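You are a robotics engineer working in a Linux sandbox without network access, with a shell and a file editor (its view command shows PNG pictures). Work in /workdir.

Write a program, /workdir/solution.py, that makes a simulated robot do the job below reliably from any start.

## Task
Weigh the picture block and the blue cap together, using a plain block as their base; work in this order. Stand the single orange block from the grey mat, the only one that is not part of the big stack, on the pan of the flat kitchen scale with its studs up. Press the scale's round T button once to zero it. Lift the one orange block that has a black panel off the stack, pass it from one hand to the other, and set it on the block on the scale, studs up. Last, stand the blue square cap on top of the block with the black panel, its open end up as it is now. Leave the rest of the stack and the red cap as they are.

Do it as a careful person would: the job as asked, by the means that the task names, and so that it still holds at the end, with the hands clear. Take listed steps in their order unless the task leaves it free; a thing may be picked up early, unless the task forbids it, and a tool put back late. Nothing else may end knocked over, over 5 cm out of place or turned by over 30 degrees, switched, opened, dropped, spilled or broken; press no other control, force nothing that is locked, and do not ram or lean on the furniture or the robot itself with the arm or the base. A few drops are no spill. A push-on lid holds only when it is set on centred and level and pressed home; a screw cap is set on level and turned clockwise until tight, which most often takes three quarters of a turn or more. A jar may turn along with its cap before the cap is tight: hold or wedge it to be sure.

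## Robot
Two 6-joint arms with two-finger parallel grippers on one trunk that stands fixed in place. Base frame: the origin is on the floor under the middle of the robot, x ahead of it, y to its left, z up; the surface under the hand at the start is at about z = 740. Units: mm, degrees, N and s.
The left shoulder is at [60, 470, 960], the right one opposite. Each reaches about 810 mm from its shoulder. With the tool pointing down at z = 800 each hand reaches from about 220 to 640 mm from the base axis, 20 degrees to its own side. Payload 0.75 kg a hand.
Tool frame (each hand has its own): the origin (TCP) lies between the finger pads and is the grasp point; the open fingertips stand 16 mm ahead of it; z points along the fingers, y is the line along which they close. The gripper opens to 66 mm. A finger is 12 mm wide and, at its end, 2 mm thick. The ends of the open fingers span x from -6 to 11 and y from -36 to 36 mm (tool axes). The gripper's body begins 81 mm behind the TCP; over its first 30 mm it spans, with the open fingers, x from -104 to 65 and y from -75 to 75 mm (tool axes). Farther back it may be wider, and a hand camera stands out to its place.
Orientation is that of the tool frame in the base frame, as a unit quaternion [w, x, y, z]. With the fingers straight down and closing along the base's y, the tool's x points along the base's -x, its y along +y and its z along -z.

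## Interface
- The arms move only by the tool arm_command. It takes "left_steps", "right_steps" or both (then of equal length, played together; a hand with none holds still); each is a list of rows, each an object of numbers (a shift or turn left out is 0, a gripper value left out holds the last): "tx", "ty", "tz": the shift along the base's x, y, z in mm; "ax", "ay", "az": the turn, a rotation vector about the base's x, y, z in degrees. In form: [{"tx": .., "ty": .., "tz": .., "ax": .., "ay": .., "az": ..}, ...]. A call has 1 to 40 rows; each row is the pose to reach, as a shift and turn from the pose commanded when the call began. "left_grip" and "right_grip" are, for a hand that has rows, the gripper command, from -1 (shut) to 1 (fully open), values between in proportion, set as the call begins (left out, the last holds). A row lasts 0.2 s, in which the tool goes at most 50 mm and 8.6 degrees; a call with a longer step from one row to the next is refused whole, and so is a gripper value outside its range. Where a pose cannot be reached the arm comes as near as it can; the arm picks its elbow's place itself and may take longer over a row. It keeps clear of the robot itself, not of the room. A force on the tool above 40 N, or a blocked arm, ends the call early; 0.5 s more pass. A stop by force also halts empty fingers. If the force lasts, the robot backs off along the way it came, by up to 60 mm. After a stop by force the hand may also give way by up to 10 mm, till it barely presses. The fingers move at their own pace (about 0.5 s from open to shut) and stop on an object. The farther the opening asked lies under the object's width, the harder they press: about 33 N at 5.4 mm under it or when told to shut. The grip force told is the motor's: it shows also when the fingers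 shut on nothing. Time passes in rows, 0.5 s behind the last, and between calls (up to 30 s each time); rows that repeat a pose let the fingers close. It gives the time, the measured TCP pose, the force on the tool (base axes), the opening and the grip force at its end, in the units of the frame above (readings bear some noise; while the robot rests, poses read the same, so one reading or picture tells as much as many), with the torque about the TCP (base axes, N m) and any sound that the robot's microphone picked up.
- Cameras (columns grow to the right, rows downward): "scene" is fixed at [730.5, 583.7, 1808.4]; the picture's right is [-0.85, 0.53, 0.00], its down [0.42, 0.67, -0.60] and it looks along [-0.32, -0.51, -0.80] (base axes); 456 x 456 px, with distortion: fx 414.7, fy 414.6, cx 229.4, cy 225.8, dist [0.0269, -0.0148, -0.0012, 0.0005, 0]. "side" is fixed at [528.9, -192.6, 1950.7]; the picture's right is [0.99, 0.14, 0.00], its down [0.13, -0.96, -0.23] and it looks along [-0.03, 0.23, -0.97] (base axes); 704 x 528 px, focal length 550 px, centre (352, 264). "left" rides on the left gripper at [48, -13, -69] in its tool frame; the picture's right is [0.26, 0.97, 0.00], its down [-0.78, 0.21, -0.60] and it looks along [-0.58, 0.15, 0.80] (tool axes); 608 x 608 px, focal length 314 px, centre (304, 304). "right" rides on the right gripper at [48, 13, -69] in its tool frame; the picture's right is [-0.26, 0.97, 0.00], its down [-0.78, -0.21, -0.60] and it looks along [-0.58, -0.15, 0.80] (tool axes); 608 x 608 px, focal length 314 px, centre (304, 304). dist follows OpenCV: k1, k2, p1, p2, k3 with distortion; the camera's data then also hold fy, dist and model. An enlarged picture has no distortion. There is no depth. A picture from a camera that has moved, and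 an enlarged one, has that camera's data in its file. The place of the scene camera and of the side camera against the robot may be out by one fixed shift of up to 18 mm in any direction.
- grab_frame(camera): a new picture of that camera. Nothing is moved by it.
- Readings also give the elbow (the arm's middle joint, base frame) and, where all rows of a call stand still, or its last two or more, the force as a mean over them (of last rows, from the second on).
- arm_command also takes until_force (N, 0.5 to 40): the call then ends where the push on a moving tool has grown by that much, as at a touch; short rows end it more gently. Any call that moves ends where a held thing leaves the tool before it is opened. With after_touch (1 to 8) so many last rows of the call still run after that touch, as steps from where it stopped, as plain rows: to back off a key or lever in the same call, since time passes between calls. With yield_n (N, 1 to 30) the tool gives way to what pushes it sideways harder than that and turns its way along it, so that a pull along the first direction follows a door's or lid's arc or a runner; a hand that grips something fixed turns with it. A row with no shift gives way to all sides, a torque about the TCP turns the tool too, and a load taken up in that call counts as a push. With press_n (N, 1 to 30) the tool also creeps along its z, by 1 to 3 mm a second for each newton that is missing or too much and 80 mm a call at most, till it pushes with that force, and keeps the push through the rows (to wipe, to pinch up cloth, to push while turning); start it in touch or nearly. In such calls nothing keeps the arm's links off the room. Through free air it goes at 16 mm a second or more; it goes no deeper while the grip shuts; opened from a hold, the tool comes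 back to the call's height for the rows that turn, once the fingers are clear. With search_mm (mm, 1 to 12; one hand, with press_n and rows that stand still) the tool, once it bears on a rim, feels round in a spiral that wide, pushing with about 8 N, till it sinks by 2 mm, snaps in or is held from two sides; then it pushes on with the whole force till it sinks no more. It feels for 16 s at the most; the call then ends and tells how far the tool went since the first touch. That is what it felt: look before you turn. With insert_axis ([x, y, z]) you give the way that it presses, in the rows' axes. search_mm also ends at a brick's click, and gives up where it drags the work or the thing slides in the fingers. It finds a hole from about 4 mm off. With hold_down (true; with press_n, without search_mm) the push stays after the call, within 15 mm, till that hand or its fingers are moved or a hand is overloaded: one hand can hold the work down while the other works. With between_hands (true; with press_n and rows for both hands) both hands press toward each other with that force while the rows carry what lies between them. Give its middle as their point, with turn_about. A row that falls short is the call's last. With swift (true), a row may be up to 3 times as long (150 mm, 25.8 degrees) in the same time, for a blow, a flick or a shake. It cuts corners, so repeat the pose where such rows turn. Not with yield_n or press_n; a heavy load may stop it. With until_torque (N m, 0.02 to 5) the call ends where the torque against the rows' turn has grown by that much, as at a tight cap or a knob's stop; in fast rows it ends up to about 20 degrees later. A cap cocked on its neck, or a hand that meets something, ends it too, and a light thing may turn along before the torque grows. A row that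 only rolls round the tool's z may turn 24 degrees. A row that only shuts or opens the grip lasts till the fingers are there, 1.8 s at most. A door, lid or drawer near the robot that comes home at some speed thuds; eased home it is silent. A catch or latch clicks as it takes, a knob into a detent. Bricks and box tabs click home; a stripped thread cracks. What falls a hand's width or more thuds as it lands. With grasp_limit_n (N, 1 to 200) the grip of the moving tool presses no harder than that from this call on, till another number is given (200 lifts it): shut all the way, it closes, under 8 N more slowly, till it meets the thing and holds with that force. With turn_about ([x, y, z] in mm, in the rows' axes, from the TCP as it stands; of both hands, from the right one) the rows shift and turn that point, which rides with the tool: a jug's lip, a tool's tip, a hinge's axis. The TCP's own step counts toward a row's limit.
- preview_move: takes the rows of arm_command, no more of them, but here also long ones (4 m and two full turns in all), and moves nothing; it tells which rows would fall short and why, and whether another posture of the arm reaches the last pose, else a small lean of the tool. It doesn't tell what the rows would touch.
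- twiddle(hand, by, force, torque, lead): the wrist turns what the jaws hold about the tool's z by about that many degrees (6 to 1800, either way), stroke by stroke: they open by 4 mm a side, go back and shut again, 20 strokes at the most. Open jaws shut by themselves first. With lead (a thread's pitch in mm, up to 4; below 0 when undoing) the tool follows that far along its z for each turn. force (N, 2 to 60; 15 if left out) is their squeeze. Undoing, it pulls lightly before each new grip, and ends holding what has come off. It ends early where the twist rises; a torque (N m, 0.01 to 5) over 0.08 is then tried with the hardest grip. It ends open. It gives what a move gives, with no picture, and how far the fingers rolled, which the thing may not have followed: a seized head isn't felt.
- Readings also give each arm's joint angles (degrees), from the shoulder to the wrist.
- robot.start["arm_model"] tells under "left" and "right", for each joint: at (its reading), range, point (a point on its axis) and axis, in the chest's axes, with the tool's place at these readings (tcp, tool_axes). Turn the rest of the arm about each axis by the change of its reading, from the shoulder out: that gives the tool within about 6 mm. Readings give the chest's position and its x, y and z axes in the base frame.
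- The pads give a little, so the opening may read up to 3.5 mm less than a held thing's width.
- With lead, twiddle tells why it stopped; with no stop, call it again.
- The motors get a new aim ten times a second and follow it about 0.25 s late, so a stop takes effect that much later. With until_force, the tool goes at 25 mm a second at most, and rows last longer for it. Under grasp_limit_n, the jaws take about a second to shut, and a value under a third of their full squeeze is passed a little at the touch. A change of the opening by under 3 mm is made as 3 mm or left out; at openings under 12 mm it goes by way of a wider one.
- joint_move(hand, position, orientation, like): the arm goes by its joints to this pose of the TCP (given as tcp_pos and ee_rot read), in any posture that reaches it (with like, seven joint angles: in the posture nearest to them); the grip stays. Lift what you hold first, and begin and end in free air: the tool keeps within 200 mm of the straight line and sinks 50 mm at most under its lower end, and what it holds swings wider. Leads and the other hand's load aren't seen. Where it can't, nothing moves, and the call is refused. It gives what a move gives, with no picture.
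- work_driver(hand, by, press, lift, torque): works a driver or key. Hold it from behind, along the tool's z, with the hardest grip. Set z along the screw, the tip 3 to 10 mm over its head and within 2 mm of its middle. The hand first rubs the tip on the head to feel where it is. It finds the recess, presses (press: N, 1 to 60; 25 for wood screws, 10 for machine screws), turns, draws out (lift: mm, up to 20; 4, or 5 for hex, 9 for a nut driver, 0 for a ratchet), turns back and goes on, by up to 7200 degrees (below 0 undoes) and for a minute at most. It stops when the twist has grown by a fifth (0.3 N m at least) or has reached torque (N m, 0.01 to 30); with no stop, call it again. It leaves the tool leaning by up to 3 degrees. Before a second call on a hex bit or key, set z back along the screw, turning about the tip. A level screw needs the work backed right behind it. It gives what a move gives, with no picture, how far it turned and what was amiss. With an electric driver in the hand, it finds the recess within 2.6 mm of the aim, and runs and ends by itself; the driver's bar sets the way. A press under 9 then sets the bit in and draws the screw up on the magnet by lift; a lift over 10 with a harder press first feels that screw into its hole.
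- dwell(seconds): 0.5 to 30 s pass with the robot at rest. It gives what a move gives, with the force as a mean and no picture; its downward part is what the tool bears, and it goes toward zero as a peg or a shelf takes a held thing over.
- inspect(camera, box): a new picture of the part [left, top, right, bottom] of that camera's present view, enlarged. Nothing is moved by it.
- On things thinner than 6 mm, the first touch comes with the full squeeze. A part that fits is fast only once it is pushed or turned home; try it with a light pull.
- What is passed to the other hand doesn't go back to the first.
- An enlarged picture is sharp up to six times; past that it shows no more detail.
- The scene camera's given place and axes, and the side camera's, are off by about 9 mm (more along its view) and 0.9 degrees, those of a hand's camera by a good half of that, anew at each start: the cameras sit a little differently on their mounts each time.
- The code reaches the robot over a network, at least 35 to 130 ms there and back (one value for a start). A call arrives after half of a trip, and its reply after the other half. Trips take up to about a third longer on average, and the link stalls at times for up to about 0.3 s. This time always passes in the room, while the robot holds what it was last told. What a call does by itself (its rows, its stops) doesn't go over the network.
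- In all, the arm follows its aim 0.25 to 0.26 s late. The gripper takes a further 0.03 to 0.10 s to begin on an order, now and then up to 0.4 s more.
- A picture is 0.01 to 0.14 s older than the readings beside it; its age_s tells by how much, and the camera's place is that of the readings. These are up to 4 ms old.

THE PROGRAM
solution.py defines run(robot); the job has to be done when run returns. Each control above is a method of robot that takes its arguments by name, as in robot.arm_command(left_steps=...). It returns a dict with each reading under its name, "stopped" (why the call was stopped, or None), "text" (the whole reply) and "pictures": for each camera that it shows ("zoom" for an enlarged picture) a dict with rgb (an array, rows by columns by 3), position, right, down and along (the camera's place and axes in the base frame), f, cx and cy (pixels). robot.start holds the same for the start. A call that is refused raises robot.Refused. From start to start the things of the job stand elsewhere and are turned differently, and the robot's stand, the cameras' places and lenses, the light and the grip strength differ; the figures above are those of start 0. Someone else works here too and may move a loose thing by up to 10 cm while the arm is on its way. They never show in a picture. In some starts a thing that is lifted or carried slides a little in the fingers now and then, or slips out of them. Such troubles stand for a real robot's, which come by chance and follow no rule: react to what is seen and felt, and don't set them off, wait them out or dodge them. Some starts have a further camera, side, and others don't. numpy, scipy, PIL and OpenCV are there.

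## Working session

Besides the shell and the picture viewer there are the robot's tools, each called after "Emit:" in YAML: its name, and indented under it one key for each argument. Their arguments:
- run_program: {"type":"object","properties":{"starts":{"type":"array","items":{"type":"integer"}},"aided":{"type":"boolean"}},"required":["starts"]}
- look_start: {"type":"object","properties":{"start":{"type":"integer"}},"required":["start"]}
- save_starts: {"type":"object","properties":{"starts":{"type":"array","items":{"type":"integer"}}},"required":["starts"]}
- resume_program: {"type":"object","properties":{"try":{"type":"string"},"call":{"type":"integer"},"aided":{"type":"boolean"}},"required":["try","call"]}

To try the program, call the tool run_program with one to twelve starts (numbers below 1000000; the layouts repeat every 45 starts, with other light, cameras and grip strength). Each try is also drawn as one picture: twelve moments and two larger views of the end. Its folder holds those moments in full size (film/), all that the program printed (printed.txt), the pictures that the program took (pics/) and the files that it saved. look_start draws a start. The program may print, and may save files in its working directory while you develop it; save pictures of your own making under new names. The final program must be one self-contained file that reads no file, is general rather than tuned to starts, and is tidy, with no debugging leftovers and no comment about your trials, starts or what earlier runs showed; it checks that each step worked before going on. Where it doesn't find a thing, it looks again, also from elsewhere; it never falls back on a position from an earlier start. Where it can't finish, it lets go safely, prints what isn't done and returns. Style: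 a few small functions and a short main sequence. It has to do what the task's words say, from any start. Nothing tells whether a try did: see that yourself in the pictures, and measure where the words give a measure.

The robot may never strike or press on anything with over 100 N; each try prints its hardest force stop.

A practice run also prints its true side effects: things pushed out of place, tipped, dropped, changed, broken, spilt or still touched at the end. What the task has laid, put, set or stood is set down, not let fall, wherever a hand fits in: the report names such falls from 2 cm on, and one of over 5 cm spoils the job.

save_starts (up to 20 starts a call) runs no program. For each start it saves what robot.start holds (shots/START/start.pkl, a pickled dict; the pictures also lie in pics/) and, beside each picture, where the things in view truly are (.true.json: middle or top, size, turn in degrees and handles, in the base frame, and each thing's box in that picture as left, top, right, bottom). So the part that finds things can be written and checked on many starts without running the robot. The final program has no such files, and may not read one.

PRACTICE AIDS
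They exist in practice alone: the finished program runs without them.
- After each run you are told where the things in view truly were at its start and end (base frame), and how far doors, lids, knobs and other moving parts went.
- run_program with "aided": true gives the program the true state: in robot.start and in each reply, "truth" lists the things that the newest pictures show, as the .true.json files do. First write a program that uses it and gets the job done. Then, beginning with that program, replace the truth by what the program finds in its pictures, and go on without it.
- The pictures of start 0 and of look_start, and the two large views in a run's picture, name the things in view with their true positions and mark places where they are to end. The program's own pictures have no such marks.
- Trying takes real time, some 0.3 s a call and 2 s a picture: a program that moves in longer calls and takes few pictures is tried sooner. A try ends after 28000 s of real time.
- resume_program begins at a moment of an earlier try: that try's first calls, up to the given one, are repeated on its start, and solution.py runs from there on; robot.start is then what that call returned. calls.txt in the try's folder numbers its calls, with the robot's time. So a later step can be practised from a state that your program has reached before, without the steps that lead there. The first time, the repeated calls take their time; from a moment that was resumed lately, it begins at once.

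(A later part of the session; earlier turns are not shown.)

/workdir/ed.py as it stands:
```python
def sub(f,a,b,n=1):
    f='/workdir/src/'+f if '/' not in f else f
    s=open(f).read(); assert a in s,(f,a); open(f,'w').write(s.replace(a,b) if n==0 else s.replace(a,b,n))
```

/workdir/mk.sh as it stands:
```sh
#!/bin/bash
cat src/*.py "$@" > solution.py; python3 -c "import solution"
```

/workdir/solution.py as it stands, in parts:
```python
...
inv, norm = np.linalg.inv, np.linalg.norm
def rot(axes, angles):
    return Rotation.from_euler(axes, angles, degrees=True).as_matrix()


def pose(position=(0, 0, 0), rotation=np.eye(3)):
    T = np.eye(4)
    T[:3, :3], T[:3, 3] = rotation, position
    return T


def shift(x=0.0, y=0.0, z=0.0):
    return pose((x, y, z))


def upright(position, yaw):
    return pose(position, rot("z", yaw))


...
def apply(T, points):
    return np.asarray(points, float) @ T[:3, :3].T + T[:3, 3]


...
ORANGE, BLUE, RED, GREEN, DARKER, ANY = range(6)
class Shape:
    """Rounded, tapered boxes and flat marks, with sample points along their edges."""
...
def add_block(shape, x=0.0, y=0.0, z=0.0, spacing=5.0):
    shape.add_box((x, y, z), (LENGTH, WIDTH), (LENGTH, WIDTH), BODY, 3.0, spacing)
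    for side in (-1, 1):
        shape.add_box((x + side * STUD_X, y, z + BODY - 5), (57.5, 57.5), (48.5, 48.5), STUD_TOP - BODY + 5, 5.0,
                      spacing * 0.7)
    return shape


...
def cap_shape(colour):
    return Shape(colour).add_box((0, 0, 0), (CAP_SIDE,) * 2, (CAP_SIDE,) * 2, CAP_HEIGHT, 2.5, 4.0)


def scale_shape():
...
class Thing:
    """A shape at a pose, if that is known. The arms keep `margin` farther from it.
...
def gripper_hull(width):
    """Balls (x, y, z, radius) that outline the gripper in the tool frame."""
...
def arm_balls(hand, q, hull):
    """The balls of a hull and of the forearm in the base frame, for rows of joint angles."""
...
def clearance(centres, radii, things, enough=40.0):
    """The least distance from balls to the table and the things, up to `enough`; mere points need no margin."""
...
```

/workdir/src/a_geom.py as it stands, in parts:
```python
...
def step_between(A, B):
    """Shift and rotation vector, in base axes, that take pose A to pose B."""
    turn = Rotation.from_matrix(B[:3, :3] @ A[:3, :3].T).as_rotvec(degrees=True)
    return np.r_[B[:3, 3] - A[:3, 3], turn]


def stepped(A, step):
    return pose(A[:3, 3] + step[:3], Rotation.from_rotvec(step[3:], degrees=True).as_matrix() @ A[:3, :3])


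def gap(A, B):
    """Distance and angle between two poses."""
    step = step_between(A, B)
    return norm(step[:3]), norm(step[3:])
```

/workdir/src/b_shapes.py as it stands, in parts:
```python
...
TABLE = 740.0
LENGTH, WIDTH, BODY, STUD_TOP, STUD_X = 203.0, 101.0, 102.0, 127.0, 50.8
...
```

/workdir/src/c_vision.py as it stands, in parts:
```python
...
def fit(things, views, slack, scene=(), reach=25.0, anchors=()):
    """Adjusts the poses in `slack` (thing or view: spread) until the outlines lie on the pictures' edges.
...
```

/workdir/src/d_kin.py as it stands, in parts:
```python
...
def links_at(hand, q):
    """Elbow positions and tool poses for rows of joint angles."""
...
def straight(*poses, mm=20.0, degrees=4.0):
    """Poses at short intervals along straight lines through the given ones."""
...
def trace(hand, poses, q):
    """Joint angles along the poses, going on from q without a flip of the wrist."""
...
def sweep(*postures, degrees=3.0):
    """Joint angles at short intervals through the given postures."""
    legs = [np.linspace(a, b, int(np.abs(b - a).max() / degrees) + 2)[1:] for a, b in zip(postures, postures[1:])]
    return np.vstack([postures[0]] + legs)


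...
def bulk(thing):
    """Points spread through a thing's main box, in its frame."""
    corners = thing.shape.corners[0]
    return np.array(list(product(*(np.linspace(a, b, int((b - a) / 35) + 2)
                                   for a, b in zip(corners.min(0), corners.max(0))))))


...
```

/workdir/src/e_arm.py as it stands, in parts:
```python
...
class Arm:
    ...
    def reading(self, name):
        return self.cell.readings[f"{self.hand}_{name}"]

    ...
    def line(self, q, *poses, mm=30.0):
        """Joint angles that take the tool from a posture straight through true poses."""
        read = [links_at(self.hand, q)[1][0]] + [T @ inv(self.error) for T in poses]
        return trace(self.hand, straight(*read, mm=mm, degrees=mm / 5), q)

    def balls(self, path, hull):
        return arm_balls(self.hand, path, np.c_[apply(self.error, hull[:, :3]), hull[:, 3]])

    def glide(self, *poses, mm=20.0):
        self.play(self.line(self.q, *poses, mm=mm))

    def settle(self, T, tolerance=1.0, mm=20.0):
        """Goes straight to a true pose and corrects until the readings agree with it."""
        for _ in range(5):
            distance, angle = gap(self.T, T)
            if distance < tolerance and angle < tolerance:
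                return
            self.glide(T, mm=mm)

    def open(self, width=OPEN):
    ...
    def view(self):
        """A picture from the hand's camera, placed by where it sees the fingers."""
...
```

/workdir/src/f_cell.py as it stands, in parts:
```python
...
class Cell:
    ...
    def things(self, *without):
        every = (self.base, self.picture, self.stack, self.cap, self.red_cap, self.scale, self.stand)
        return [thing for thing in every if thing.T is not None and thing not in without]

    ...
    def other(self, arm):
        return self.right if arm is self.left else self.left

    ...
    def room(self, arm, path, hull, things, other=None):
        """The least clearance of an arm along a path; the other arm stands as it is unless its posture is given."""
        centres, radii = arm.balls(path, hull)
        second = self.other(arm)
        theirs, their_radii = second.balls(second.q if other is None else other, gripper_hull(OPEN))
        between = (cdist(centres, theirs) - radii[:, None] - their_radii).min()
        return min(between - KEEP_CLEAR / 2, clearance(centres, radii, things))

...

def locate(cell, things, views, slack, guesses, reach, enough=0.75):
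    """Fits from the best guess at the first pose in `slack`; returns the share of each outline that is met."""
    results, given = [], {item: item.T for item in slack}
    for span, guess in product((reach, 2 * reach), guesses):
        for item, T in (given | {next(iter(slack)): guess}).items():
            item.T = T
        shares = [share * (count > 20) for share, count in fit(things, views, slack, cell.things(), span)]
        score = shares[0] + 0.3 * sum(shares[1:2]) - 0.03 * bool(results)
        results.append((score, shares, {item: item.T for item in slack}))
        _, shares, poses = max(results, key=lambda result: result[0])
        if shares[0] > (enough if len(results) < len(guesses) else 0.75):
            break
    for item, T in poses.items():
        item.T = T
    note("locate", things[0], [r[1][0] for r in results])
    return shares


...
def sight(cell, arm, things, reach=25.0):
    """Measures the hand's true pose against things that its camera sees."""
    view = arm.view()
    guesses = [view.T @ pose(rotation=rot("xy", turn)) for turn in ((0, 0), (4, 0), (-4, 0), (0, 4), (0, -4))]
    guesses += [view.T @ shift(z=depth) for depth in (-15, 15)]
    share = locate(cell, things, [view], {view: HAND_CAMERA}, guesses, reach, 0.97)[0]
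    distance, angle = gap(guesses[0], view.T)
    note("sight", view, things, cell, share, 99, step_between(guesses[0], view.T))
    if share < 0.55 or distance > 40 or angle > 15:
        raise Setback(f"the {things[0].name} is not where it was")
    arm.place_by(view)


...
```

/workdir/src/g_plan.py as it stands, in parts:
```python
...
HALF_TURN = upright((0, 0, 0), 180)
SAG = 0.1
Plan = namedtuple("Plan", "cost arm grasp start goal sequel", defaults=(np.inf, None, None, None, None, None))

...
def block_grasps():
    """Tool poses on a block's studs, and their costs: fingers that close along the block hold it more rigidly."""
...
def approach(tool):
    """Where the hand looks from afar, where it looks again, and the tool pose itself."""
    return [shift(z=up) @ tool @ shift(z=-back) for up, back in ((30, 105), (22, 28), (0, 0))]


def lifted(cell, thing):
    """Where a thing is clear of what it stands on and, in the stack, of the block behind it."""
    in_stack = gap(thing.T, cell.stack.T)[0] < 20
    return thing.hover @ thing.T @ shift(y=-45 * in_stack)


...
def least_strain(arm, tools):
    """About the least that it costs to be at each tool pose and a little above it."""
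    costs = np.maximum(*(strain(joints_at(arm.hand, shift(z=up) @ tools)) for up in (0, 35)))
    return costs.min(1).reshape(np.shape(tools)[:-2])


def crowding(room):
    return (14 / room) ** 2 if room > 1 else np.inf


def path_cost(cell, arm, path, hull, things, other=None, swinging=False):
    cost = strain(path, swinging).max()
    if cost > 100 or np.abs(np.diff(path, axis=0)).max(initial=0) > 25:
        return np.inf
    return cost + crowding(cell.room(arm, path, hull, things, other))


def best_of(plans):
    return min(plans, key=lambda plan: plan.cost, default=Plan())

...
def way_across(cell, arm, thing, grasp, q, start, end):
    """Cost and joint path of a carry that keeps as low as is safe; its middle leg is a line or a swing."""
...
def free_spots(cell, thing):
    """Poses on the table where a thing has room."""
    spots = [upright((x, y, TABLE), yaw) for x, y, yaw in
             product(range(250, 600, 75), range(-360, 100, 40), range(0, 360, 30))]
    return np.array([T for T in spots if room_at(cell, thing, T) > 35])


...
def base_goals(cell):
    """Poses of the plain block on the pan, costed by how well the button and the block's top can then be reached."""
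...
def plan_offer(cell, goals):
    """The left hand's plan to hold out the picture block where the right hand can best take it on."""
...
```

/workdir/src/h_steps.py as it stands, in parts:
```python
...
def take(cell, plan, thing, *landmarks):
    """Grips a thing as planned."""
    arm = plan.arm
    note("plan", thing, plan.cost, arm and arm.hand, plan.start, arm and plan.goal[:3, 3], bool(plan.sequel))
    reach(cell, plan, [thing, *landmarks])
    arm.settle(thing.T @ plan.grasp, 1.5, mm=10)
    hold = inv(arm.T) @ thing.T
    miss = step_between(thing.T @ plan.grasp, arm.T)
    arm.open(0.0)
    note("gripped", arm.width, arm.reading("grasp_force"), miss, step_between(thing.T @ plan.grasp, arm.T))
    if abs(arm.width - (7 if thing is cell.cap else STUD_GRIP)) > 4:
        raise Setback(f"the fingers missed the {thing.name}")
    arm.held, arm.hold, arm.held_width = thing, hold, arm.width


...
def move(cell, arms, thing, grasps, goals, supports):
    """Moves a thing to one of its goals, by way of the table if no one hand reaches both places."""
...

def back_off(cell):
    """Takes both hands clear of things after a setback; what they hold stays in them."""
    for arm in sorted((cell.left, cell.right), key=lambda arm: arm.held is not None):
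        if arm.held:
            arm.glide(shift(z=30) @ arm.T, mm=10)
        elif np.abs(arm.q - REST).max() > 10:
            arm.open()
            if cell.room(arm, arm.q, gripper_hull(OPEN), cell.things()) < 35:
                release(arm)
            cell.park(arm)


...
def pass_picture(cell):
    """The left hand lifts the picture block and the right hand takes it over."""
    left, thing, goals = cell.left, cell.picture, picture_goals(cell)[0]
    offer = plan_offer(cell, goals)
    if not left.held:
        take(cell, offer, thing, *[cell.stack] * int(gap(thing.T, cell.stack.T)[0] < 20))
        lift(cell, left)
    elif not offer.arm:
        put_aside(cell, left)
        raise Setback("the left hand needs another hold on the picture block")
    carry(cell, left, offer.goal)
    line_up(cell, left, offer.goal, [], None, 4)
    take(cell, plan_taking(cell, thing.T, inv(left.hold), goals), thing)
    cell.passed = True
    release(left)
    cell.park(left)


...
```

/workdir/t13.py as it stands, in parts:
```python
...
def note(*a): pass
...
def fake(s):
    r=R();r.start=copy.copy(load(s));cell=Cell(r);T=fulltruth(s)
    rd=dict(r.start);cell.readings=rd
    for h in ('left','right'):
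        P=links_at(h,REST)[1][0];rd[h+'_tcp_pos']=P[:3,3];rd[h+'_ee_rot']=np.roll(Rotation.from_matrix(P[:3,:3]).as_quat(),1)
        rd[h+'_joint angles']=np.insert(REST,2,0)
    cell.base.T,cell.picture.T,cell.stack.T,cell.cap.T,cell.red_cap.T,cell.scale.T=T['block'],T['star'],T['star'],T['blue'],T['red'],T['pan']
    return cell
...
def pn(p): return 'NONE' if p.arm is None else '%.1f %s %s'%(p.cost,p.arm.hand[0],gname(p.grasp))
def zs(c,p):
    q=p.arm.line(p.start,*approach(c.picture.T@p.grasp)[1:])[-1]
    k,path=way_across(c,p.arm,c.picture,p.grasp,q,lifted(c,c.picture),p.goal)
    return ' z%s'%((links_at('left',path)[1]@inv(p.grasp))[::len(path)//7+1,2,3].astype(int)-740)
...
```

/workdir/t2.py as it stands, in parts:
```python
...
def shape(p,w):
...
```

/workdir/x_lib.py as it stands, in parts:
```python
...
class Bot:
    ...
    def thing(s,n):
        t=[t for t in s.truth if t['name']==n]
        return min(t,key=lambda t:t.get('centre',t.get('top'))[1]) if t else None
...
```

```bash
cd /workdir && cut -c1-260 runs/044_start115/log.txt | tail -40; tail -30 runs/044_start115/calls.txt | cut -c1-300
```

```text
    ~~~~~~~~~~~~~~^^^^^^
  File "solution.py", line 1505, in stand_picture
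    pass_picture(cell)
    ~~~~~~~~~~~~^^^^^^
  File "solution.py", line 1491, in pass_picture
    carry(cell, left, offer.goal)
    ~~~~~^^^^^^^^^^^^^^^^^^^^^^^^
  File "solution.py", line 1338, in carry
    arm.follow(carry_path(cell, arm, end))
    ~~~~~~~~~~^^^^^^^^^^^^^^^^^^^^^^^^^^^^
  File "solution.py", line 644, in follow
    self.swing(path[flat[-1]])
    ~~~~~~~~~~^^^^^^^^^^^^^^^^
  File "solution.py", line 622, in swing
    self.check(self.cell.robot.joint_move(hand=self.hand, position=T[:3, 3].tolist(), orientation=turn.tolist(),
               ~~~~~~~~~~~~~~~~~~~~~~~~~~^^^^^^^^^^^^^^^^^^^^^^^^^^^^^^^^^^^^^^^^^^^^^^^^^^^^^^^^^^^^^^^^^^^^^^^
                                          like=like.tolist()))
                                          ^^^^^^^^^^^^^^^^^^^
           ~~~~~~~~~~~~^^
Refused: it found no way there; nothing moved

During handling of the above exception, another exception occurred:

Traceback (most recent call last):
  File "solution.py", line 1603, in run
    try: _run(robot)
         ~~~~^^^^^^^
  File "solution.py", line 1559, in run
    note("SETBACK", setback, true_brief(cell.robot))
    ~~~~^^^^^^^^^^^^^^^^^^^^^^^^^^^^^^^^^^^^^^^^^^^^
  File "solution.py", line 1612, in note
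    if 'slipped' not in _seen[-1] and _seen.count(_seen[-1])>=3: raise Enough()
                                                                 ^^^^^^^^^^^^^^
<run_path>.Enough

251.3 cpu 81.20
189 192.7 s grab_frame
190 194.1 s arm_command
191 194.1 s grab_frame
192 194.2 s grab_frame
193 222.4 s grab_frame
194 223.6 s arm_command
195 223.6 s grab_frame
196 223.7 s grab_frame
197 237.1 s arm_command
198 237.2 s inspect
199 237.2 s inspect
200 237.4 s grab_frame
201 239.8 s arm_command
202 239.9 s grab_frame
203 241.3 s arm_command
204 241.4 s grab_frame
205 241.4 s grab_frame
206 243.7 s inspect
207 243.7 s inspect
208 243.9 s grab_frame
209 245.8 s arm_command
210 245.8 s grab_frame
211 247.0 s arm_command
212 247.1 s grab_frame
213 247.1 s grab_frame
214 249.3 s inspect
215 249.3 s inspect
216 249.5 s grab_frame
217 251.3 s arm_command
218 251.4 s grab_frame
```

```bash
cd /workdir && cut -c1-240 runs/044_start12/log.txt | sed -n 1,200p | grep -n -A14 "STEP passing" | head -80
```

```text
76:118.3 STEP passing the picture block on to the plain block
77-118.3 plan picture block 6.90 left [-28.1   7.8 102.3  85.8  23.5  85.6] [ 540. -110.  805.] False
78-118.3 travel left (35 35 35 35) 35
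79-132.7 locate picture block (0.99)
80-132.7 sight #26 picture block 0.99 99 [-0.9 -1.4 -3.2 -2.3  0.2  0.5]
81-137.2 locate picture block (0.94 0.38 0.94 0.51 0.65 0.94 0.94)
82-137.2 sight #27 picture block 0.94 99 [-2.9 -0.5 -0.6 -0.1 -0.6  0. ]
83-143.0 gripped 51.20 33.60 [-1.1  0.7 -0.   0.2  0.1 -0. ] [ 0.3  0.5  0.5 -0.2 -0.1  0. ]
84-147.0 carry 2.52 [-27.6  27.6  70.1  60.9  26.9 115.7] [-39.3  49.7  63.4  92.5 -32.9 103.7] 0.30 z [235 210  83  70  63  62]
85-148.1 lost picture block [740.3 225.1 979. ] 0.00 51.20 stopped in row 1 (left hand): the held thing left the tool; the commanded pose is now the measured one
86-148.1 SETBACK the picture block slipped out of the left hand ((block (329.00 64.00 821.00) 40.00 0) (star block (707.00 -136.00 790.00) 71.00 90) (cap marker (306.00 -272.00 787.00) 85.00 0) (block (747.00 387.00 962.00) -93.00 0) (block (7
87-149.3 travel left (35 35 35 35) 35
88-152.4 locate plain block (0.94)
89-152.4 recheck plain block [-0.8  0.1 -0.2 -0.   0.   0.3]
90-152.4 locate picture block (0.00 0.00 0.00 0.00)
```

```bash
cd /workdir && grep -v "^ \|^$\|Traceback\|^During" runs/044_start115/log.txt | cut -c1-230 | sed -n '/STEP passing/,$p' | head -90
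```

```text
171.6 STEP passing the picture block on to the plain block
171.6 plan picture block 11.09 left [-12.1   6.   89.9  15.7  30.4 160.9] [ 470. -110.  805.] False
171.6 travel left (35 35 35 35) 35
177.5 locate picture block (0.72 0.77 0.75 0.74 0.72 0.78 0.67)
177.5 sight #44 picture block 0.78 99 [-11.3   8.4  15.6  -4.3  -2.1   1.4]
181.8 locate picture block (0.81 0.81 0.47 0.47 0.82 0.80 0.83)
181.8 sight #45 picture block 0.81 99 [10.7  1.3 -1.6  0.4  1.  -0.1]
190.7 gripped 53.20 32.70 [ 1.1 -0.4  8.1 -0.4 -1.1 -0. ] [ 1.6  2.   8.2 -0.2 -1.2  0.4]
192.6 SETBACK the left arm fell short by 42 mm and 5 degrees ((block (416.00 241.00 821.00) 170.00 0) (star block (736.00 379.00 971.00) -93.00 2) (cap marker (257.00 87.00 787.00) -178.00 0) (block (747.00 486.00 962.00) -93.00 0
194.1 locate plain block (1.00)
194.1 recheck plain block [ 0.2  0.  -0.1  0.  -0.  -0. ]
194.1 locate blue cap (0.96)
194.1 recheck blue cap [-0.2 -0.1 -0.1 -0.   0.   0.2]
194.1 locate red cap (0.80)
194.1 recheck red cap [ 0.8 -1.9 -0.1 -0.  -0.  -1.4]
194.1 locate scale (0.94)
194.1 recheck scale [ 0.1 -0.1  0.1  0.   0.  -0. ]
194.1 STEP passing the picture block on to the plain block
194.1 SETBACK there is no room for the picture block ((block (416.00 241.00 821.00) 170.00 0) (star block (736.00 377.00 1003.00) -93.00 4) (cap marker (257.00 87.00 787.00) -178.00 0) (block (747.00 486.00 962.00) -93.00 0) (bloc
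223.6 locate plain block (1.00)
223.6 recheck plain block [ 0.2  0.  -0.1  0.  -0.  -0. ]
223.6 locate blue cap (0.95)
223.6 recheck blue cap [-0.2 -0.1 -0.1 -0.   0.   0.2]
223.6 locate red cap (0.82)
223.6 recheck red cap [ 0.8 -1.8 -0.1 -0.  -0.  -1.3]
223.6 locate scale (0.93)
223.6 recheck scale [ 0.2 -0.1  0.1  0.   0.  -0. ]
223.6 STEP passing the picture block on to the plain block
223.6 carry 7.29 [-11.7  25.3  64.3  13.1  41.7 169.3] [-46.4  21.5 107.3  88.8 -22.1 112.2] 0.01 z [225 219 210 191 154 101]
237.1 locate picture block (0.79)
237.1 watch #47 picture block (0.79) [-0.3 -2.7 -0.7  1.1  0.2  0.1] 10.89
237.1 truth picture block (726.00 260.00 1003.00) -104.00 tilt 10 | est [ 729.4  252.8 1005.1] -15.12 10.89
237.1 carry 3.67 [-22.8  24.4  78.6  38.1  20.6 150.6] [-45.4  21.8 107.1  88.6 -23.6 112.1] 0.19 z [202 196 176 144 100  65]
239.8 SETBACK it found no way there; nothing moved ((block (416.00 241.00 821.00) 170.00 0) (star block (697.00 192.00 989.00) -113.00 11) (cap marker (257.00 87.00 787.00) -178.00 0) (block (740.00 383.00 860.00) -93.00 0) (block
241.3 locate plain block (0.99)
241.3 recheck plain block [-0.   0.4  0.   0.   0.   0.1]
241.3 locate blue cap (0.96)
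241.3 recheck blue cap [-0.2 -0.1 -0.1 -0.   0.   0.2]
241.3 locate red cap (0.92)
241.3 recheck red cap [ 0.  -0.  -0.1 -0.  -0.  -0.3]
241.3 locate scale (0.92)
241.3 recheck scale [ 0.  -0.6  0.2  0.   0.  -0.3]
241.3 STEP passing the picture block on to the plain block
241.3 carry 3.87 [-27.4  22.4  81.3  33.6  15.1 157.8] [-46.1  39.   76.2 117.8 -26.2  79.7] 0.57 z [216 220 219 205 175 131  76]
241.3 locate picture block (0.87)
241.3 watch #49 picture block (0.87) [-7.5  4.9 -1.9  1.8  5.2  1.5] 10.25
241.3 truth picture block (696.00 192.00 1015.00) -113.00 tilt 10 | est [ 699.3  183.9 1017.4] -23.81 10.25
241.3 carry 3.24 [-27.4  22.4  81.3  33.6  15.1 157.8] [-45.5  39.1  80.6  95.7 -25.5 102.3] 0.36 z [214 212 201 180 147 103  65]
245.8 SETBACK it found no way there; nothing moved ((block (416.00 241.00 821.00) 170.00 0) (star block (695.00 164.00 1017.00) -116.00 10) (cap marker (257.00 87.00 787.00) -178.00 0) (block (740.00 383.00 860.00) -93.00 0) (bloc
247.0 locate plain block (0.87)
247.0 recheck plain block [-0.1  0.3  0.1  0.   0.   0.1]
247.0 locate blue cap (0.95)
247.0 recheck blue cap [-0.2 -0.1 -0.1 -0.   0.   0.2]
247.0 locate red cap (0.92)
247.0 recheck red cap [-0.  -0.  -0.1 -0.  -0.  -0.3]
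247.0 locate scale (0.88)
247.0 recheck scale [ 0.  -1.   0.3  0.   0.  -0.4]
247.0 STEP passing the picture block on to the plain block
247.0 carry 3.81 [-29.2  22.8  77.6  28.1  15.3 164.1] [-45.5  39.1  80.6  95.7 -25.5 102.3] 0.65 z [240 236 224 203 171 129  78]
247.0 locate picture block (0.88)
247.0 watch #51 picture block (0.88) [-1.1  1.7 -0.3  0.7  1.1  0.3] 10.75
247.0 truth picture block (694.00 164.00 1040.00) -116.00 tilt 10 | est [ 697.2  155.2 1042.4] -26.69 10.75
247.0 carry 3.73 [-29.2  22.8  77.6  28.1  15.3 164.1] [-45.3  39.1  81.6  90.6 -25.9 107.4] 0.40 z [240 234 218 192 155 106  64]
251.3 SETBACK it found no way there; nothing moved ((block (416.00 241.00 821.00) 170.00 0) (star block (691.00 140.00 1039.00) -118.00 11) (cap marker (257.00 87.00 787.00) -178.00 0) (block (740.00 383.00 860.00) -93.00 0) (bloc
Refused: it found no way there; nothing moved
<run_path>.Enough
251.3 cpu 81.20
```

```bash
cd /workdir && cat > x_e1.py <<'EOF'
def run(robot):
    r=robot.start
    q=np.delete(r["left_joint angles"],2)*np.array([-1,1,1,-1,1,-1])
    print('q',q,r['left_gripper_width'],r['left_tcp_pos'])
    signs=np.array([-1,1,1,-1,1,-1])
    def go(q,tag,like=True):
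        T=links_at('left',q)[1][0]
        turn=np.roll(Rotation.from_matrix(T[:3,:3]).as_quat(),1)
        kw=dict(like=np.insert(q*signs,2,0).tolist()) if like else {}
        try:
            a=robot.joint_move(hand='left',position=T[:3,3].tolist(),orientation=turn.tolist(),**kw)
            print(tag,'ok',np.round(q),a['left_joint angles'],a['left_gripper_width']);return True
        except robot.Refused as e:
            print(tag,'refused',np.round(q),np.round(T[:3,3]),e);return False
    end=np.array([-45.4,21.8,107.1,88.6,-23.6,112.1])
    for f in (1,.9,.8,.7,.6,.5,.4,.3,.2,.1,0.03,0):
        if go(q+f*(end-q),f): break
EOF
./mk.sh x_e1.py
```

```text
(no output)
```

Emit:
resume_program:
  try: "044_start115"
  call: 201
  aided: true

```text
start 115: the program ran to its end; ended at 241 s after 5 calls; force stops 0; side effects: star blockf2 is still touched; star blockf2 does not stay where it was left; picture: runs/045_start115/film.png
truly, at the start (base frame, mm): block middle [619.0, -177.0, 803.0], turned -137.0 degrees; scale pan top [398.0, 267.0, 758.0], turned -90.0 degrees; scale tare button middle [294.0, 212.0, 759.0], slid to -0.0 (shut 0.0, open 2.0); star block middle [744.0, 383.0, 962.0], turned -93.0 degrees; cap marker middle [257.0, 87.0, 787.0], turned -178.0 degrees
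truly, at the end (base frame, mm): block middle [416.0, 241.0, 821.0], turned 170.0 degrees; scale pan top [398.0, 267.0, 758.0], turned -90.0 degrees; scale tare button middle [294.0, 212.0, 759.0], slid to -0.0 (shut 0.0, open 2.0); star block middle [555.0, 38.0, 913.0], turned -142.0 degrees; cap marker middle [257.0, 87.0, 787.0], turned -178.0 degrees; scale middle [380.0, 267.0, 749.0], turned -90.0 degrees; block middle [740.0, 383.0, 860.0], turned -93.0 degrees
truly, parts that move: scale tare button slides from 0 (shut) to 2 (open) mm: -0 at the start, -0 to 2 on the way, -0 at the end
q [-27.4  23.8  84.6  48.9  11.2 142.1] 53.2 [639.9, 202.4, 1029.3]
1 refused [-45.  22. 107.  89. -24. 112.] [385.  27. 915.] it found no way there; nothing moved
0.9 refused [-44.  22. 105.  85. -20. 115.] [420.  33. 929.] it found no way there; nothing moved
0.8 refused [-42.  22. 103.  81. -17. 118.] [453.  43. 942.] it found no way there; nothing moved
0.7 refused [-40.  22. 100.  77. -13. 121.] [484.  56. 956.] it found no way there; nothing moved
0.6 ok [-38.  23.  98.  73. -10. 124.] [38.2, 23.7, 0.0, 97.9, -72.8, -8.7, -123.9] 53.2
```

```bash
cd /workdir && ./mk.sh && cat > t20.py <<'EOF'
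from solution import *
np.set_printoptions(precision=1,suppress=True)
q0=np.array([-27.4,23.8,84.6,48.9,11.2,142.1]);end=np.array([-45.4,21.8,107.1,88.6,-23.6,112.1])
qe=np.array([-38.2,23.7,97.9,72.8,-8.7,123.9])
T=links_at('left',qe)[1][0];print(T[:3,3])
B=pose((555,38,913),rot('ZY',[-52,10]))@shift(z=-63.5)
hold=inv(T)@B
base=Thing('b',add_block(Shape(ORANGE)),upright((416,241,758),80))
cap=Thing('c',cap_shape(BLUE),upright((257,87,740),2))
sc=Thing('s',scale_shape(),upright((380,267,740),0))
blk=Thing('p',add_block(Shape(ORANGE)))
c=blk.shape.corners[0]
pts=np.array(list(product(*(np.linspace(a,b,15) for a,b in zip(c.min(0),c.max(0))))))
for f in (0,.2,.4,.5,.6,.7,.8,.9,1):
    q=q0+f*(end-q0);T=links_at('left',q)[1][0]
    P=apply(T@hold,pts)
    print(f,T[:3,3],[round(clearance(P,0,[t],300)) for t in (base,cap,sc)],P[:,2].min().round(),[round(clearance(*arm_balls('left',q,gripper_hull(52.)),[t],300)) for t in (base,cap)])
EOF
python3 t20.py
```

```text
[516.5  74.1 957.7]
0 [ 640.   202.3 1029.7] [138, 170, 170] 910.0 [106, 235]
0.2 [ 608.1  155.1 1013.2] [107, 156, 156] 896.0 [84, 217]
0.4 [566.  110.6 992.8] [66, 135, 135] 875.0 [57, 198]
0.5 [541.1  90.3 981.3] [48, 122, 122] 862.0 [44, 180]
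0.6 [513.8  72.1 969. ] [36, 107, 107] 847.0 [34, 158]
0.7 [484.3  56.2 956. ] [26, 89, 89] 829.0 [24, 135]
0.8 [452.8  43.1 942.4] [21, 70, 70] 810.0 [14, 112]
0.9 [419.6  33.1 928.6] [22, 50, 50] 790.0 [5, 90]
1 [385.   26.6 914.6] [30, 15, 30] 770.0 [6, 70]
```

```bash
cd /workdir && cp -r src src_bak2 && cat > e1.py <<'EOF'
from ed import sub
sub('f_cell.py','def locate(cell, things, views, slack, guesses, reach, enough=0.75):','def locate(cell, things, views, slack, guesses, reach, enough=0.75, anchors=()):')
sub('f_cell.py','fit(things, views, slack, cell.things(), span)]','fit(things, views, slack, cell.things(), span, anchors)]')
sub('f_cell.py','guesses, reach, 0.97)[0]','guesses, reach, 0.97, {view: view.T})[0]')
sub('e_arm.py','''        """Goes straight to a true pose and corrects until the readings agree with it."""
        for _ in range(5):
            distance, angle = gap(self.T, T)
            if distance < tolerance and angle < tolerance:
                return
            self.glide(T, mm=mm)
''','''        """Goes straight to a true pose and corrects until the readings agree with it; blocked, it eases off."""
        for _ in range(5):
            distance, angle = gap(self.T, T)
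            if distance < tolerance and angle < tolerance:
                return
            self.glide(T, mm=mm)
            if gap(self.T, T)[0] > max(0.8 * distance, 5):
                note("BLOCKED", self.hand, distance, step_between(self.T, T), self.reading("wrist_force"))
                self.glide(stepped(self.T, -2 * step_between(self.T, T)), mm=mm)
                return
''')
sub('g_plan.py','''        return np.inf
    return cost + crowding(cell.room(arm, path, hull, things, other))
''','''        return np.inf
    flat = path[np.abs(path[:, 4]) < 15]
    if len(flat):
        cost += crowding(cell.room(arm, flat, hull + (0, 0, 0, SWING_ROOM), things, other))
    return cost + crowding(cell.room(arm, path, hull, things, other))
''')
sub('g_plan.py','SAG = 0.1\n','SAG, SWING_ROOM = 0.1, 22.0\n')
sub('h_steps.py','''    hold = inv(arm.T) @ thing.T
''','''    if thing not in (cell.cap, cell.other(arm).held):
        arm.glide(shift(z=-6) @ arm.T, mm=6)
    hold = inv(arm.T) @ thing.T
''')
sub('h_steps.py','''    offer = plan_offer(cell, goals)
    if not left.held:
''','''    offer = plan_offer(cell, goals)
    if not left.held and offer.cost > 25 and thing.T[2, 3] < TABLE + 20:
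        bring_near(cell, left, thing)
        offer = plan_offer(cell, goals)
    if not left.held:
''')
sub('h_steps.py','''def back_off(cell):''','''def bring_near(cell, arm, thing):
    """The other hand moves a block on the table to where this hand takes it with ease."""
    spots, (grasps, costs) = free_spots(cell, thing), block_grasps()
    ease = (costs + least_strain(arm, spots[:, None] @ grasps)).min(1)
    move(cell, [cell.other(arm)], thing, (grasps, costs), (spots[ease < 3], 2 * ease[ease < 3]), [])


def back_off(cell):''')
EOF
python3 e1.py && ./mk.sh x_dev.py && cat t13.py && cat x_drop.py x_d1.py; tail -5 runs/044_start12/printed.txt; ls runs/044_start12 | head -20
```

```text
from dev import *
import time,copy
def note(*a): pass
class R: pass
def fake(s):
    r=R();r.start=copy.copy(load(s));cell=Cell(r);T=fulltruth(s)
    rd=dict(r.start);cell.readings=rd
    for h in ('left','right'):
        P=links_at(h,REST)[1][0];rd[h+'_tcp_pos']=P[:3,3];rd[h+'_ee_rot']=np.roll(Rotation.from_matrix(P[:3,:3]).as_quat(),1)
        rd[h+'_joint angles']=np.insert(REST,2,0)
    cell.base.T,cell.picture.T,cell.stack.T,cell.cap.T,cell.red_cap.T,cell.scale.T=T['block'],T['star'],T['star'],T['blue'],T['red'],T['pan']
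    return cell
def gname(g):
    lean=np.degrees(np.arccos(-g[2,2]));return '%s%d%s'%('s' if abs(g[0,1])>.5 else 'a',round(lean),'u' if g[2,0]>.01 else 'd' if g[2,0]<-.01 else '')
def pn(p): return 'NONE' if p.arm is None else '%.1f %s %s'%(p.cost,p.arm.hand[0],gname(p.grasp))
def zs(c,p):
    q=p.arm.line(p.start,*approach(c.picture.T@p.grasp)[1:])[-1]
    k,path=way_across(c,p.arm,c.picture,p.grasp,q,lifted(c,c.picture),p.goal)
    return ' z%s'%((links_at('left',path)[1]@inv(p.grasp))[::len(path)//7+1,2,3].astype(int)-740)
if __name__=='__main__':
  for s in range(int(sys.argv[1]),int(sys.argv[2])):
    c=fake(s);t0=time.time();o='%2d'%s
    p=plan_relay(c,[c.left,c.right],c.base,block_grasps(),base_goals(c));o+=' base '+pn(p)
    if p.sequel: o+=' via %s %d '%(p.goal[:2,3],yaw_of(p.goal))+pn(p.sequel);p=p.sequel
    c.base.T=p.goal;o+=' %s %d (%.0fs)'%(np.round(apply(inv(c.scale.T),p.goal[:3,3])-PAN)[:2].astype(int),yaw_of(p.goal)%180,time.time()-t0)
    p=plan_press(c);o+=' | press '+pn(p);t0=time.time()
    G=c.base.T@shift(z=BODY);GG=np.array([G,G@upright((0,0,0),180)]);p=plan_offer(c,GG);o+=' | pass '+pn(p)
    if p.arm: o+=zs(c,p)+' %s %d '%(p.goal[:3,3].astype(int),yaw_of(p.goal))+pn(plan_taking(c,p.goal,p.grasp,GG))+' (%.0fs)'%(time.time()-t0)
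    c.picture.T=G;t0=time.time()
    goals=columns((G@upright((0,0,STUD_TOP),y),0) for y in range(0,360,15))
    p=plan_relay(c,[c.left,c.right],c.cap,cap_grasps(),goals);o+=' | cap '+pn(p)+(' via' if p.sequel else '')+' (%.0fs)'%(time.time()-t0)
    print(o,flush=True)
# development only: lets go of a carried thing once, part of the way along a carry
import random
_carry=carry;_dropped=set()
def carry(cell,arm,end):
    key=(arm.held.name,arm.hand) if arm.held is cell.picture else arm.held.name
    if key in _dropped or key not in DROP: return _carry(cell,arm,end)
    _dropped.add(key)
    cost,path=way_across(cell,arm,arm.held,inv(arm.hold),arm.q,arm.held.T,end)
    if path is None: raise Setback('no way')
    path=sweep(*path,degrees=2.5);f=random.uniform(*DROP[key])
    arm.follow(path[:max(2,int(len(path)*f))])
    note('DROP',key,f,arm.held.T[:3,3])
    arm.command([np.zeros(6)],**{arm.hand+'_grip':1})
    arm.command([np.zeros(6)],**{arm.hand+'_grip':-1})
    note('not dropped?')
DROP={('picture block','left'):(.1,.7),('picture block','right'):(.1,.5),'plain block':(.1,.6),'blue cap':(.05,.3)}
  File "solution.py", line 1612, in note
    if 'slipped' not in _seen[-1] and _seen.count(_seen[-1])>=3: raise Enough()
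                                                                 ^^^^^^^^^^^^^^
<run_path>.Enough

calls.txt
film
film.png
log.txt
ov001.jpg
ov002.jpg
ov003.jpg
ov004.jpg
ov005.jpg
ov006.jpg
ov007.jpg
ov008.jpg
ov009.jpg
ov010.jpg
ov011.jpg
ov012.jpg
ov013.jpg
ov014.jpg
ov015.jpg
ov016.jpg
```

```bash
cd /workdir && cat > e2.py <<'EOF'
from ed import sub
sub('h_steps.py','''    offer = plan_offer(cell, goals)
    if not left.held and offer.cost > 25 and thing.T[2, 3] < TABLE + 20:
''','''    offer = Plan() if cell.right.held else plan_offer(cell, goals)
    if offer.cost > 25 and not left.held and not in_stack(cell, thing):
''')
sub('h_steps.py','''    move(cell, [cell.other(arm)], thing, (grasps, costs), (spots[ease < 3], 2 * ease[ease < 3]), [])
''','''    best = np.argsort(ease)[:60]
    move(cell, [cell.other(arm)], thing, (grasps, costs), (spots[best], 2 * ease[best]), [])
''')
sub('h_steps.py','*[cell.stack] * int(gap(thing.T, cell.stack.T)[0] < 20))','*[cell.stack] * in_stack(cell, thing))')
sub('g_plan.py','''def lifted(cell, thing):
    """Where a thing is clear of what it stands on and, in the stack, of the block behind it."""
    in_stack = gap(thing.T, cell.stack.T)[0] < 20
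    return thing.hover @ thing.T @ shift(y=-45 * in_stack)
''','''def in_stack(cell, thing):
    return bool(gap(thing.T, cell.stack.T)[0] < 20)


def lifted(cell, thing):
    """Where a thing is clear of what it stands on and, in the stack, of the block behind it."""
    return thing.hover @ thing.T @ shift(y=-45 * in_stack(cell, thing))
''')
EOF
python3 e2.py && ./mk.sh x_dev.py && cat dev.py | head -40; (timeout 560 python3 t13.py 0 15 > /tmp/a1.txt & timeout 560 python3 t13.py 15 30 > /tmp/a2.txt; wait); cat /tmp/a1.txt /tmp/a2.txt | cut -c1-220
```

```text
import glob,sys
exec(''.join(open(f).read() for f in sorted(glob.glob('/workdir/src/*.py'))))
from u import load,truth,loadpic
def overlay(view,things,scene=(),k=1):
    im=np.ascontiguousarray(view.rgb[:,:,::-1].clip(0,255).astype(np.uint8))
    im=cv2.resize(im,None,fx=k,fy=k,interpolation=cv2.INTER_CUBIC)
    scene=list(things)+[t for t in scene if t not in things]
    for t in things:
        m=match_edges(t,view,scene,3,False)
        if m is None: continue
        e,n=edge_errors(t,view,m)[:2]
        px=(view.project(apply(t.T,m[0]))[0]+.5)*k-.5
        for p,ok in zip(px,m[3]&(abs(e)<.8+n)):
            cv2.circle(im,tuple(np.rint(p*16).astype(int)),20,(0,255,0) if ok else (255,0,255),-1,cv2.LINE_AA,4)
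    return im
def sheet(ims,cols,w=None,out='/workdir/v/a.png'):
    if w: ims=[cv2.resize(im,(w,int(w*im.shape[0]/im.shape[1])),interpolation=cv2.INTER_AREA) for im in ims]
    H=max(i.shape[0] for i in ims);W=max(i.shape[1] for i in ims)
    o=np.zeros(((len(ims)+cols-1)//cols*H,cols*W,3),np.uint8)
    for k,im in enumerate(ims): o[k//cols*H:k//cols*H+im.shape[0],k%cols*W:k%cols*W+im.shape[1]]=im
    cv2.imwrite(out,o)
def truepose(t):
    if 'top' in t: return upright([t['top'][0]-18,t['top'][1],740],t['yaw']+90)
    return upright([*t['centre'][:2],t['foot_top_z'][0]],t['yaw']+90)
np.set_printoptions(precision=1,suppress=True,linewidth=160)

import pickle
def unview(d):
    v=View.__new__(View);v.__dict__.update(d);v.rgb=v.rgb.astype(np.float32);v.free=v.free.astype(np.float32);return v
def fulltruth(s):
    T=truth(s)
    if 'red' not in T: T['red']=dict(centre=[T['pan']['top'][0]-8,T['pan']['top'][1]+220],foot_top_z=[740],yaw=-90)
    return {k:truepose(t) for k,t in T.items()}
 0 base 3.3 r a70u [10  0] 99 (2s) | press 1.9 r a5u | pass 9.7 l a70u z[159 245 283 290 266 201] [540 -30 805] -75 2.0 r s45u (42s) | cap 3.9 r s45u (5s)
 1 base 5.5 r s60u [0 0] 130 (6s) | press 2.1 l a15 | pass 8.7 l a70u z[159 228 198  79  72  66] [ 540 -110  805] -29 4.7 r s60u (9s) | cap 3.9 l a30u (5s)
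 2 base 3.9 r s60u [10  0] 119 (2s) | press 1.9 l a5u | pass 8.4 l a70u z[159 228 205 170 135 100  64] [ 470 -110  805] -29 3.7 r s60u (12s) | cap 6.6 r s0 via (63s)
 3 base 2.0 r s15u [10  0] 109 (2s) | press 2.1 r a5u | pass 8.1 l a70u z[159 228 229 168  78  70  65] [540  50 805] -29 3.9 r s60u (35s) | cap 3.0 r s30d (10s)
 4 base 1.1 r s15d [10  0] 109 (2s) | press 2.1 r a5u | pass 8.6 l a70u z[159 240 264 268 253 201] [470 -30 805] -75 1.6 r s30u (35s) | cap 2.6 r s30u (15s)
 5 base 2.5 r s45u [0 0] 109 (2s) | press 2.2 l s15 | pass 9.5 l a70u z[159 229 226 206 169 120] [ 540 -110  850] -75 2.4 r s45u (35s) | cap 10.1 r a0 via (60s)
 6 base 1.6 r s15d [10  0] 109 (3s) | press 2.1 r a5u | pass 7.0 l a70u z[159 228 229 168  78  71  65] [540 -30 805] -29 3.0 r s60u (12s) | cap 2.8 r a30d (11s)
 7 base 4.4 r a70u [10  0] 79 (2s) | press 2.2 l a15d | pass 9.7 l a70u z[159 228 204 171 128  78] [ 470 -190  805] -75 3.4 r a70u (6s) | cap 3.3 l s30d (8s)
 8 base 2.1 r s30d [10  0] 109 (3s) | press 2.0 r a5u | pass 8.8 l a70u z[159 229 226 206 169 120] [ 540 -110  850] -75 1.7 r s45u (36s) | cap 4.0 r s30u (7s)
 9 base 2.0 r s30d [10  0] 109 (6s) | press 2.1 r a5u | pass 9.0 l a70u z[159 242 274 284 269 235  92] [540 -30 805] -75 1.9 r s45u (38s) | cap 4.2 r a45u (12s)
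10 base 2.7 r s45u [10  0] 119 (2s) | press 1.9 l a5u | pass 8.0 l a55u z[158 229 104 107 118  99  65] [540 -30 805] -75 2.6 r s60u (16s) | cap 5.3 l s45u (5s)
11 base 3.9 r a70u [18  0] 89 (2s) | press 2.2 l a5u | pass 10.6 l a55u z[158 229 103 101 109  92  65] [470 -30 805] -75 3.6 r a70u (13s) | cap 6.5 l a45u (2s)
15 base 1.3 r s30u [10  0] 100 (2s) | press 1.9 r a5u | pass 8.3 l a70u z[159 228  79  71  74  86 110] [540 -30 850] -75 1.8 r s45u (41s) | cap 4.2 r a45u (11s)
16 base 3.3 r s45u [0 0] 130 (2s) | press 2.7 l a15 | pass 7.6 l a70u z[159 228 199  78  71  65] [ 540 -110  805] -29 4.1 r s60u (8s) | cap 3.3 l a30u (9s)
17 base 1.3 r s15u [10  0] 109 (2s) | press 2.1 r a5u | pass 9.0 l a70u z[159 242 274 284 269 235  92] [540 -30 805] -75 1.9 r s45u (33s) | cap 3.7 r s30d (8s)
18 base 2.7 r a70u [0 0] 100 (2s) | press 2.2 r s15 | pass 8.4 l a70u z[159 228  79  71  74  86 110] [540 -30 850] -75 1.9 r s45u (40s) | cap 4.3 r a45u (1s)
19 base 2.4 r s45u [10  0] 119 (2s) | press 1.9 l s5u | pass 9.2 l a55u z[158 228 103 113 128 105  65] [540 -30 805] -75 2.7 r s60u (7s) | cap 6.6 r a0 via (73s)
20 base 3.0 r s60u [0 0] 109 (3s) | press 2.2 l s15 | pass 9.7 l a70u z[159 229 226 206 169 120] [ 540 -110  850] -75 2.5 r s45u (39s) | cap 7.3 l a45d (49s)
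21 base 4.3 r a70d [10  0] 109 (2s) | press 2.3 l a5u | pass 8.4 l a70u z[159 228 228 228 201  92] [ 470 -110  805] -29 2.9 r s45d (23s) | cap 7.4 r s45u (43s)
22 base 2.3 r s30d [10  0] 119 (6s) | press 2.1 l a5u | pass 7.9 l a70u z[159 228 228 229 228 119] [ 470 -110  805] -29 2.8 r s45d (15s) | cap 9.8 r s0 via (29s)
23 base 1.4 r s0 [10  0] 109 (1s) | press 2.1 r a5u | pass 8.8 l a70u z[159 228 228 228 201 119] [540 -30 805] -29 3.0 r s60u (34s) | cap 3.1 r s30u (16s)
24 base 3.7 r a70u [0 0] 99 (2s) | press 2.2 l s15 | pass 9.9 l a70u z[159 228 228 229 229 201  92] [ 470 -190  805] -45 3.6 r s60u (32s) | cap 6.0 l s45u (6s)
```

```bash
cd /workdir && cat > t21.py <<'EOF'
import t13,dev,sys
from t13 import *
dev.SWING_ROOM=float(sys.argv[3])
for s in range(int(sys.argv[1]),int(sys.argv[2])):
    c=fake(s);t0=time.time()
    g,k=base_goals(c);c.base.T=g[k.argmin()]
    G=c.base.T@shift(z=BODY);GG=np.array([G,G@upright((0,0,0),180)]);p=plan_offer(c,GG)
    q=p.arm.line(p.start,*approach(c.picture.T@p.grasp)[1:])[-1]
    k,path=way_across(c,p.arm,c.picture,p.grasp,q,lifted(c,c.picture),p.goal)
    path=sweep(*path,degrees=2.5);flat=path[abs(path[:,4])<12];o=''
    if len(flat):
        L=apply(inv(p.grasp),bulk(c.picture))
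        o=[(t.name,round(clearance(*c.left.balls(flat,gripper_hull(52.)),[t],99)),round(clearance(c.left.balls(flat,np.c_[L,np.zeros(len(L))])[0].reshape(len(flat),-1,3)[:,:-6].reshape(-1,3),0,[t],99))) for t in (c.stack,c.base,c.cap,c.red_cap)]
        o=[x for x in o if min(x[1:])<55]
    print(s,pn(p),zs(c,p),p.goal[:3,3].astype(int),o,'%.0fs'%(time.time()-t0),flush=True)
EOF
(timeout 560 python3 t21.py 0 15 0 > /tmp/a1.txt & timeout 560 python3 t21.py 15 30 0 > /tmp/a2.txt; wait); cat /tmp/a1.txt /tmp/a2.txt | cut -c1-220
```

```text
0 8.6 l a70u  z[159 226 204 171 126  75] [ 540 -110  805] [('stack', 99, 42)] 25s
1 9.3 l a70u  z[159 228 200 164 122  76] [ 470 -190  805] [] 5s
2 8.4 l a70u  z[159 228 205 170 135 100  64] [ 470 -110  805]  14s
3 6.6 l a70u  z[159 228  78  61  53  54  65] [ 540 -110  805] [('stack', 67, 44), ('plain block', 92, 44), ('blue cap', 99, 44), ('red cap', 94, 44)] 9s
4 8.5 l a70u  z[159 240 264 268 253 201] [470 -30 805] [] 30s
5 9.4 l a70u  z[159 226 204 171 126  75] [ 540 -110  805] [('stack', 99, 42)] 23s
6 6.6 l a70u  z[159 228  78  61  53  54  65] [ 540 -110  805] [('stack', 67, 44), ('plain block', 99, 44), ('blue cap', 99, 44), ('red cap', 89, 44)] 10s
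7 8.7 l a70u  z[159 228 139  69  59  57  63] [ 470 -190  805] [('stack', 99, 52), ('plain block', 22, 52), ('blue cap', 99, 52), ('red cap', 99, 52)] 4s
8 8.6 l a70u  z[159 226 204 171 126  75] [ 540 -110  805] [('stack', 99, 42)] 25s
9 8.9 l a70u  z[159 242 274 284 269 235  92] [540 -30 805] [] 36s
10 8.0 l a55u  z[158 229 104 107 118  99  65] [540 -30 805] [] 18s
11 10.4 l a55u  z[158 229 103 101 109  92  65] [470 -30 805] [('plain block', 47, 83)] 14s
12 7.1 l a70u  z[159 228  79  62  54  57] [ 540 -110  805] [('stack', 83, 48), ('plain block', 82, 48), ('blue cap', 99, 48), ('red cap', 99, 48)] 13s
13 9.9 l a70u  z[159 228 209 181 144 101  64] [ 470 -190  805] [('plain block', 44, 99)] 7s
14 6.6 l a70u  z[159 228  78  61  53  54  65] [ 540 -110  805] [('stack', 67, 44), ('plain block', 94, 44), ('blue cap', 99, 44), ('red cap', 92, 44)] 10s
15 8.0 l a70u  z[159 228  79  71  74  86 110] [540 -30 850] [] 38s
16 7.7 l a70u  z[159 229  78  61  55  59] [ 470 -190  805] [('stack', 99, 48), ('plain block', 31, 48), ('blue cap', 99, 48), ('red cap', 99, 48)] 4s
17 8.9 l a70u  z[159 242 274 284 269 235  92] [540 -30 805] [] 35s
18 8.8 l a70u  z[159 228  79  62  54  57] [ 540 -110  805] [('stack', 83, 48), ('plain block', 49, 48), ('blue cap', 99, 48), ('red cap', 93, 48)] 28s
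19 10.1 l a55d  z[158 229 190 151 113  74] [ 470 -110  805]  6s
20 9.2 l a70u  z[159 229 226 206 169 120] [ 540 -110  850] [] 35s
21 8.4 l a70u  z[159 228 228 228 201  92] [ 470 -110  805]  23s
22 7.3 l a70u  z[159 228  78  61  53  54  65] [ 540 -110  805] [('stack', 67, 44), ('plain block', 43, 44), ('blue cap', 99, 44), ('red cap', 99, 44)] 14s
23 8.8 l a70u  z[159 228 228 228 201 119] [540 -30 805]  36s
24 9.4 l a70u  z[159 226 204 171 126  75] [ 540 -110  805] [('stack', 99, 42)] 25s
25 11.9 l a55u  z[158 228 103 109 124 107  64] [ 470 -110  805] [('plain block', 47, 93)] 3s
26 9.5 l a70u  z[159 245 283 290 266 201] [540 -30 805] [] 37s
27 10.1 l a70u  z[159 245 283 290 266 201] [540 -30 805] [] 40s
28 9.2 l a55u  z[158 228 103 113 128 105  65] [540 -30 805] [] 7s
29 9.6 l a70u  z[159 228  79  82  90 101] [ 540 -110  850] [('plain block', 38, 55)] 49s
```

```bash
cd /workdir && cat > x_e1.py <<'EOF'
def run(robot):
    signs=np.array([-1,1,1,-1,1,-1])
    def go(q,tag):
        T=links_at('left',q)[1][0]
        turn=np.roll(Rotation.from_matrix(T[:3,:3]).as_quat(),1)
        try:
            a=robot.joint_move(hand='left',position=T[:3,3].tolist(),orientation=turn.tolist(),like=np.insert(q*signs,2,0).tolist())
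            print(tag,'ok',np.round(q),a['left_tcp_pos'],[(t['centre'],t.get('tilt'),t.get('foot_top_z')) for t in robot.grab_frame(camera='side')['truth'] if t['name']=='star block']);return True
        except robot.Refused as e:
            print(tag,'refused',np.round(T[:3,3]),e);return False
    q=np.array([-38.2,23.7,97.9,72.8,-8.7,123.9]);go(q,'a')
    T=links_at('left',q)[1][0]
    A=shift(-10,-170,0)@T
    q=trace('left',straight(T,A),q)[-1];go(q,'b')
    for dz in range(-110,-30,8):
        if go(trace('left',straight(A,shift(z=dz)@A),q)[-1],dz): break
    go(q,'b')
    base=Thing('b',add_block(Shape(ORANGE)),upright((416,241,758),80))
    blk=Thing('p',add_block(Shape(ORANGE)));hold=inv(T)@pose((555,38,913),rot('ZY',[-52,10]))@shift(z=-63.5)
    for d in range(150,0,-8):
        B=shift(-90,-110+d,-20)@T;q2=trace('left',straight(A,B),q)[-1]
        g=round(clearance(*arm_balls('left',q2,gripper_hull(52.)),[base],300));l=round(clearance(apply(B@hold,bulk(blk)),0,[base],300))
        if g>0 and go(q2,(d,g,l)): break
EOF
./mk.sh x_e1.py
```

```text
(no output)
```

Emit:
resume_program:
  try: "044_start115"
  call: 201
  aided: true

```text
start 115: the program ran to its end; ended at 247 s after 9 calls; force stops 0; side effects: star blockf2 is still touched; block moved is still touched; picture: runs/046_start115/film.png
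truly, at the start (base frame, mm): block middle [619.0, -177.0, 803.0], turned -137.0 degrees; scale pan top [398.0, 267.0, 758.0], turned -90.0 degrees; scale tare button middle [294.0, 212.0, 759.0], slid to -0.0 (shut 0.0, open 2.0); star block middle [744.0, 383.0, 962.0], turned -93.0 degrees; cap marker middle [257.0, 87.0, 787.0], turned -178.0 degrees
truly, at the end (base frame, mm): block middle [389.0, 297.0, 822.0], turned 162.0 degrees; scale tare button middle [294.0, 212.0, 759.0], slid to -0.0 (shut 0.0, open 2.0); star block middle [465.0, 89.0, 868.0], turned -141.0 degrees; cap marker middle [257.0, 87.0, 787.0], turned -178.0 degrees; scale middle [380.0, 267.0, 749.0], turned -90.0 degrees; cap marker middle [390.0, 487.0, 787.0], turned -90.0 degrees; block middle [740.0, 383.0, 860.0], turned -93.0 degrees
truly, parts that move: scale tare button slides from 0 (shut) to 2 (open) mm: -0 at the start, -0 to -0 on the way, -0 at the end
a ok [-38.  24.  98.  73.  -9. 124.] [518.4, 76.3, 951.0] [([558.0, 41.0, 906.0], 7, [837.0, 975.0])]
b refused [506. -96. 958.] it found no way there; nothing moved
-110 ok [-53.  55.  62. 256.  -5. -66.] [515.4, -89.2, 855.8] [([555.0, -125.0, 808.0], 6, [740.0, 877.0])]
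b ok [-53.  45.  59. 198. -15.  -8.] [503.9, -91.6, 905.3] [([545.0, -126.0, 860.0], 7, [788.0, 932.0])]
(150, 25, -13) ok [ -42.   12.  122.  377.  -16. -182.] [425.1, 113.4, 921.6] [([465.0, 89.0, 868.0], 14, [779.0, 958.0])]
```

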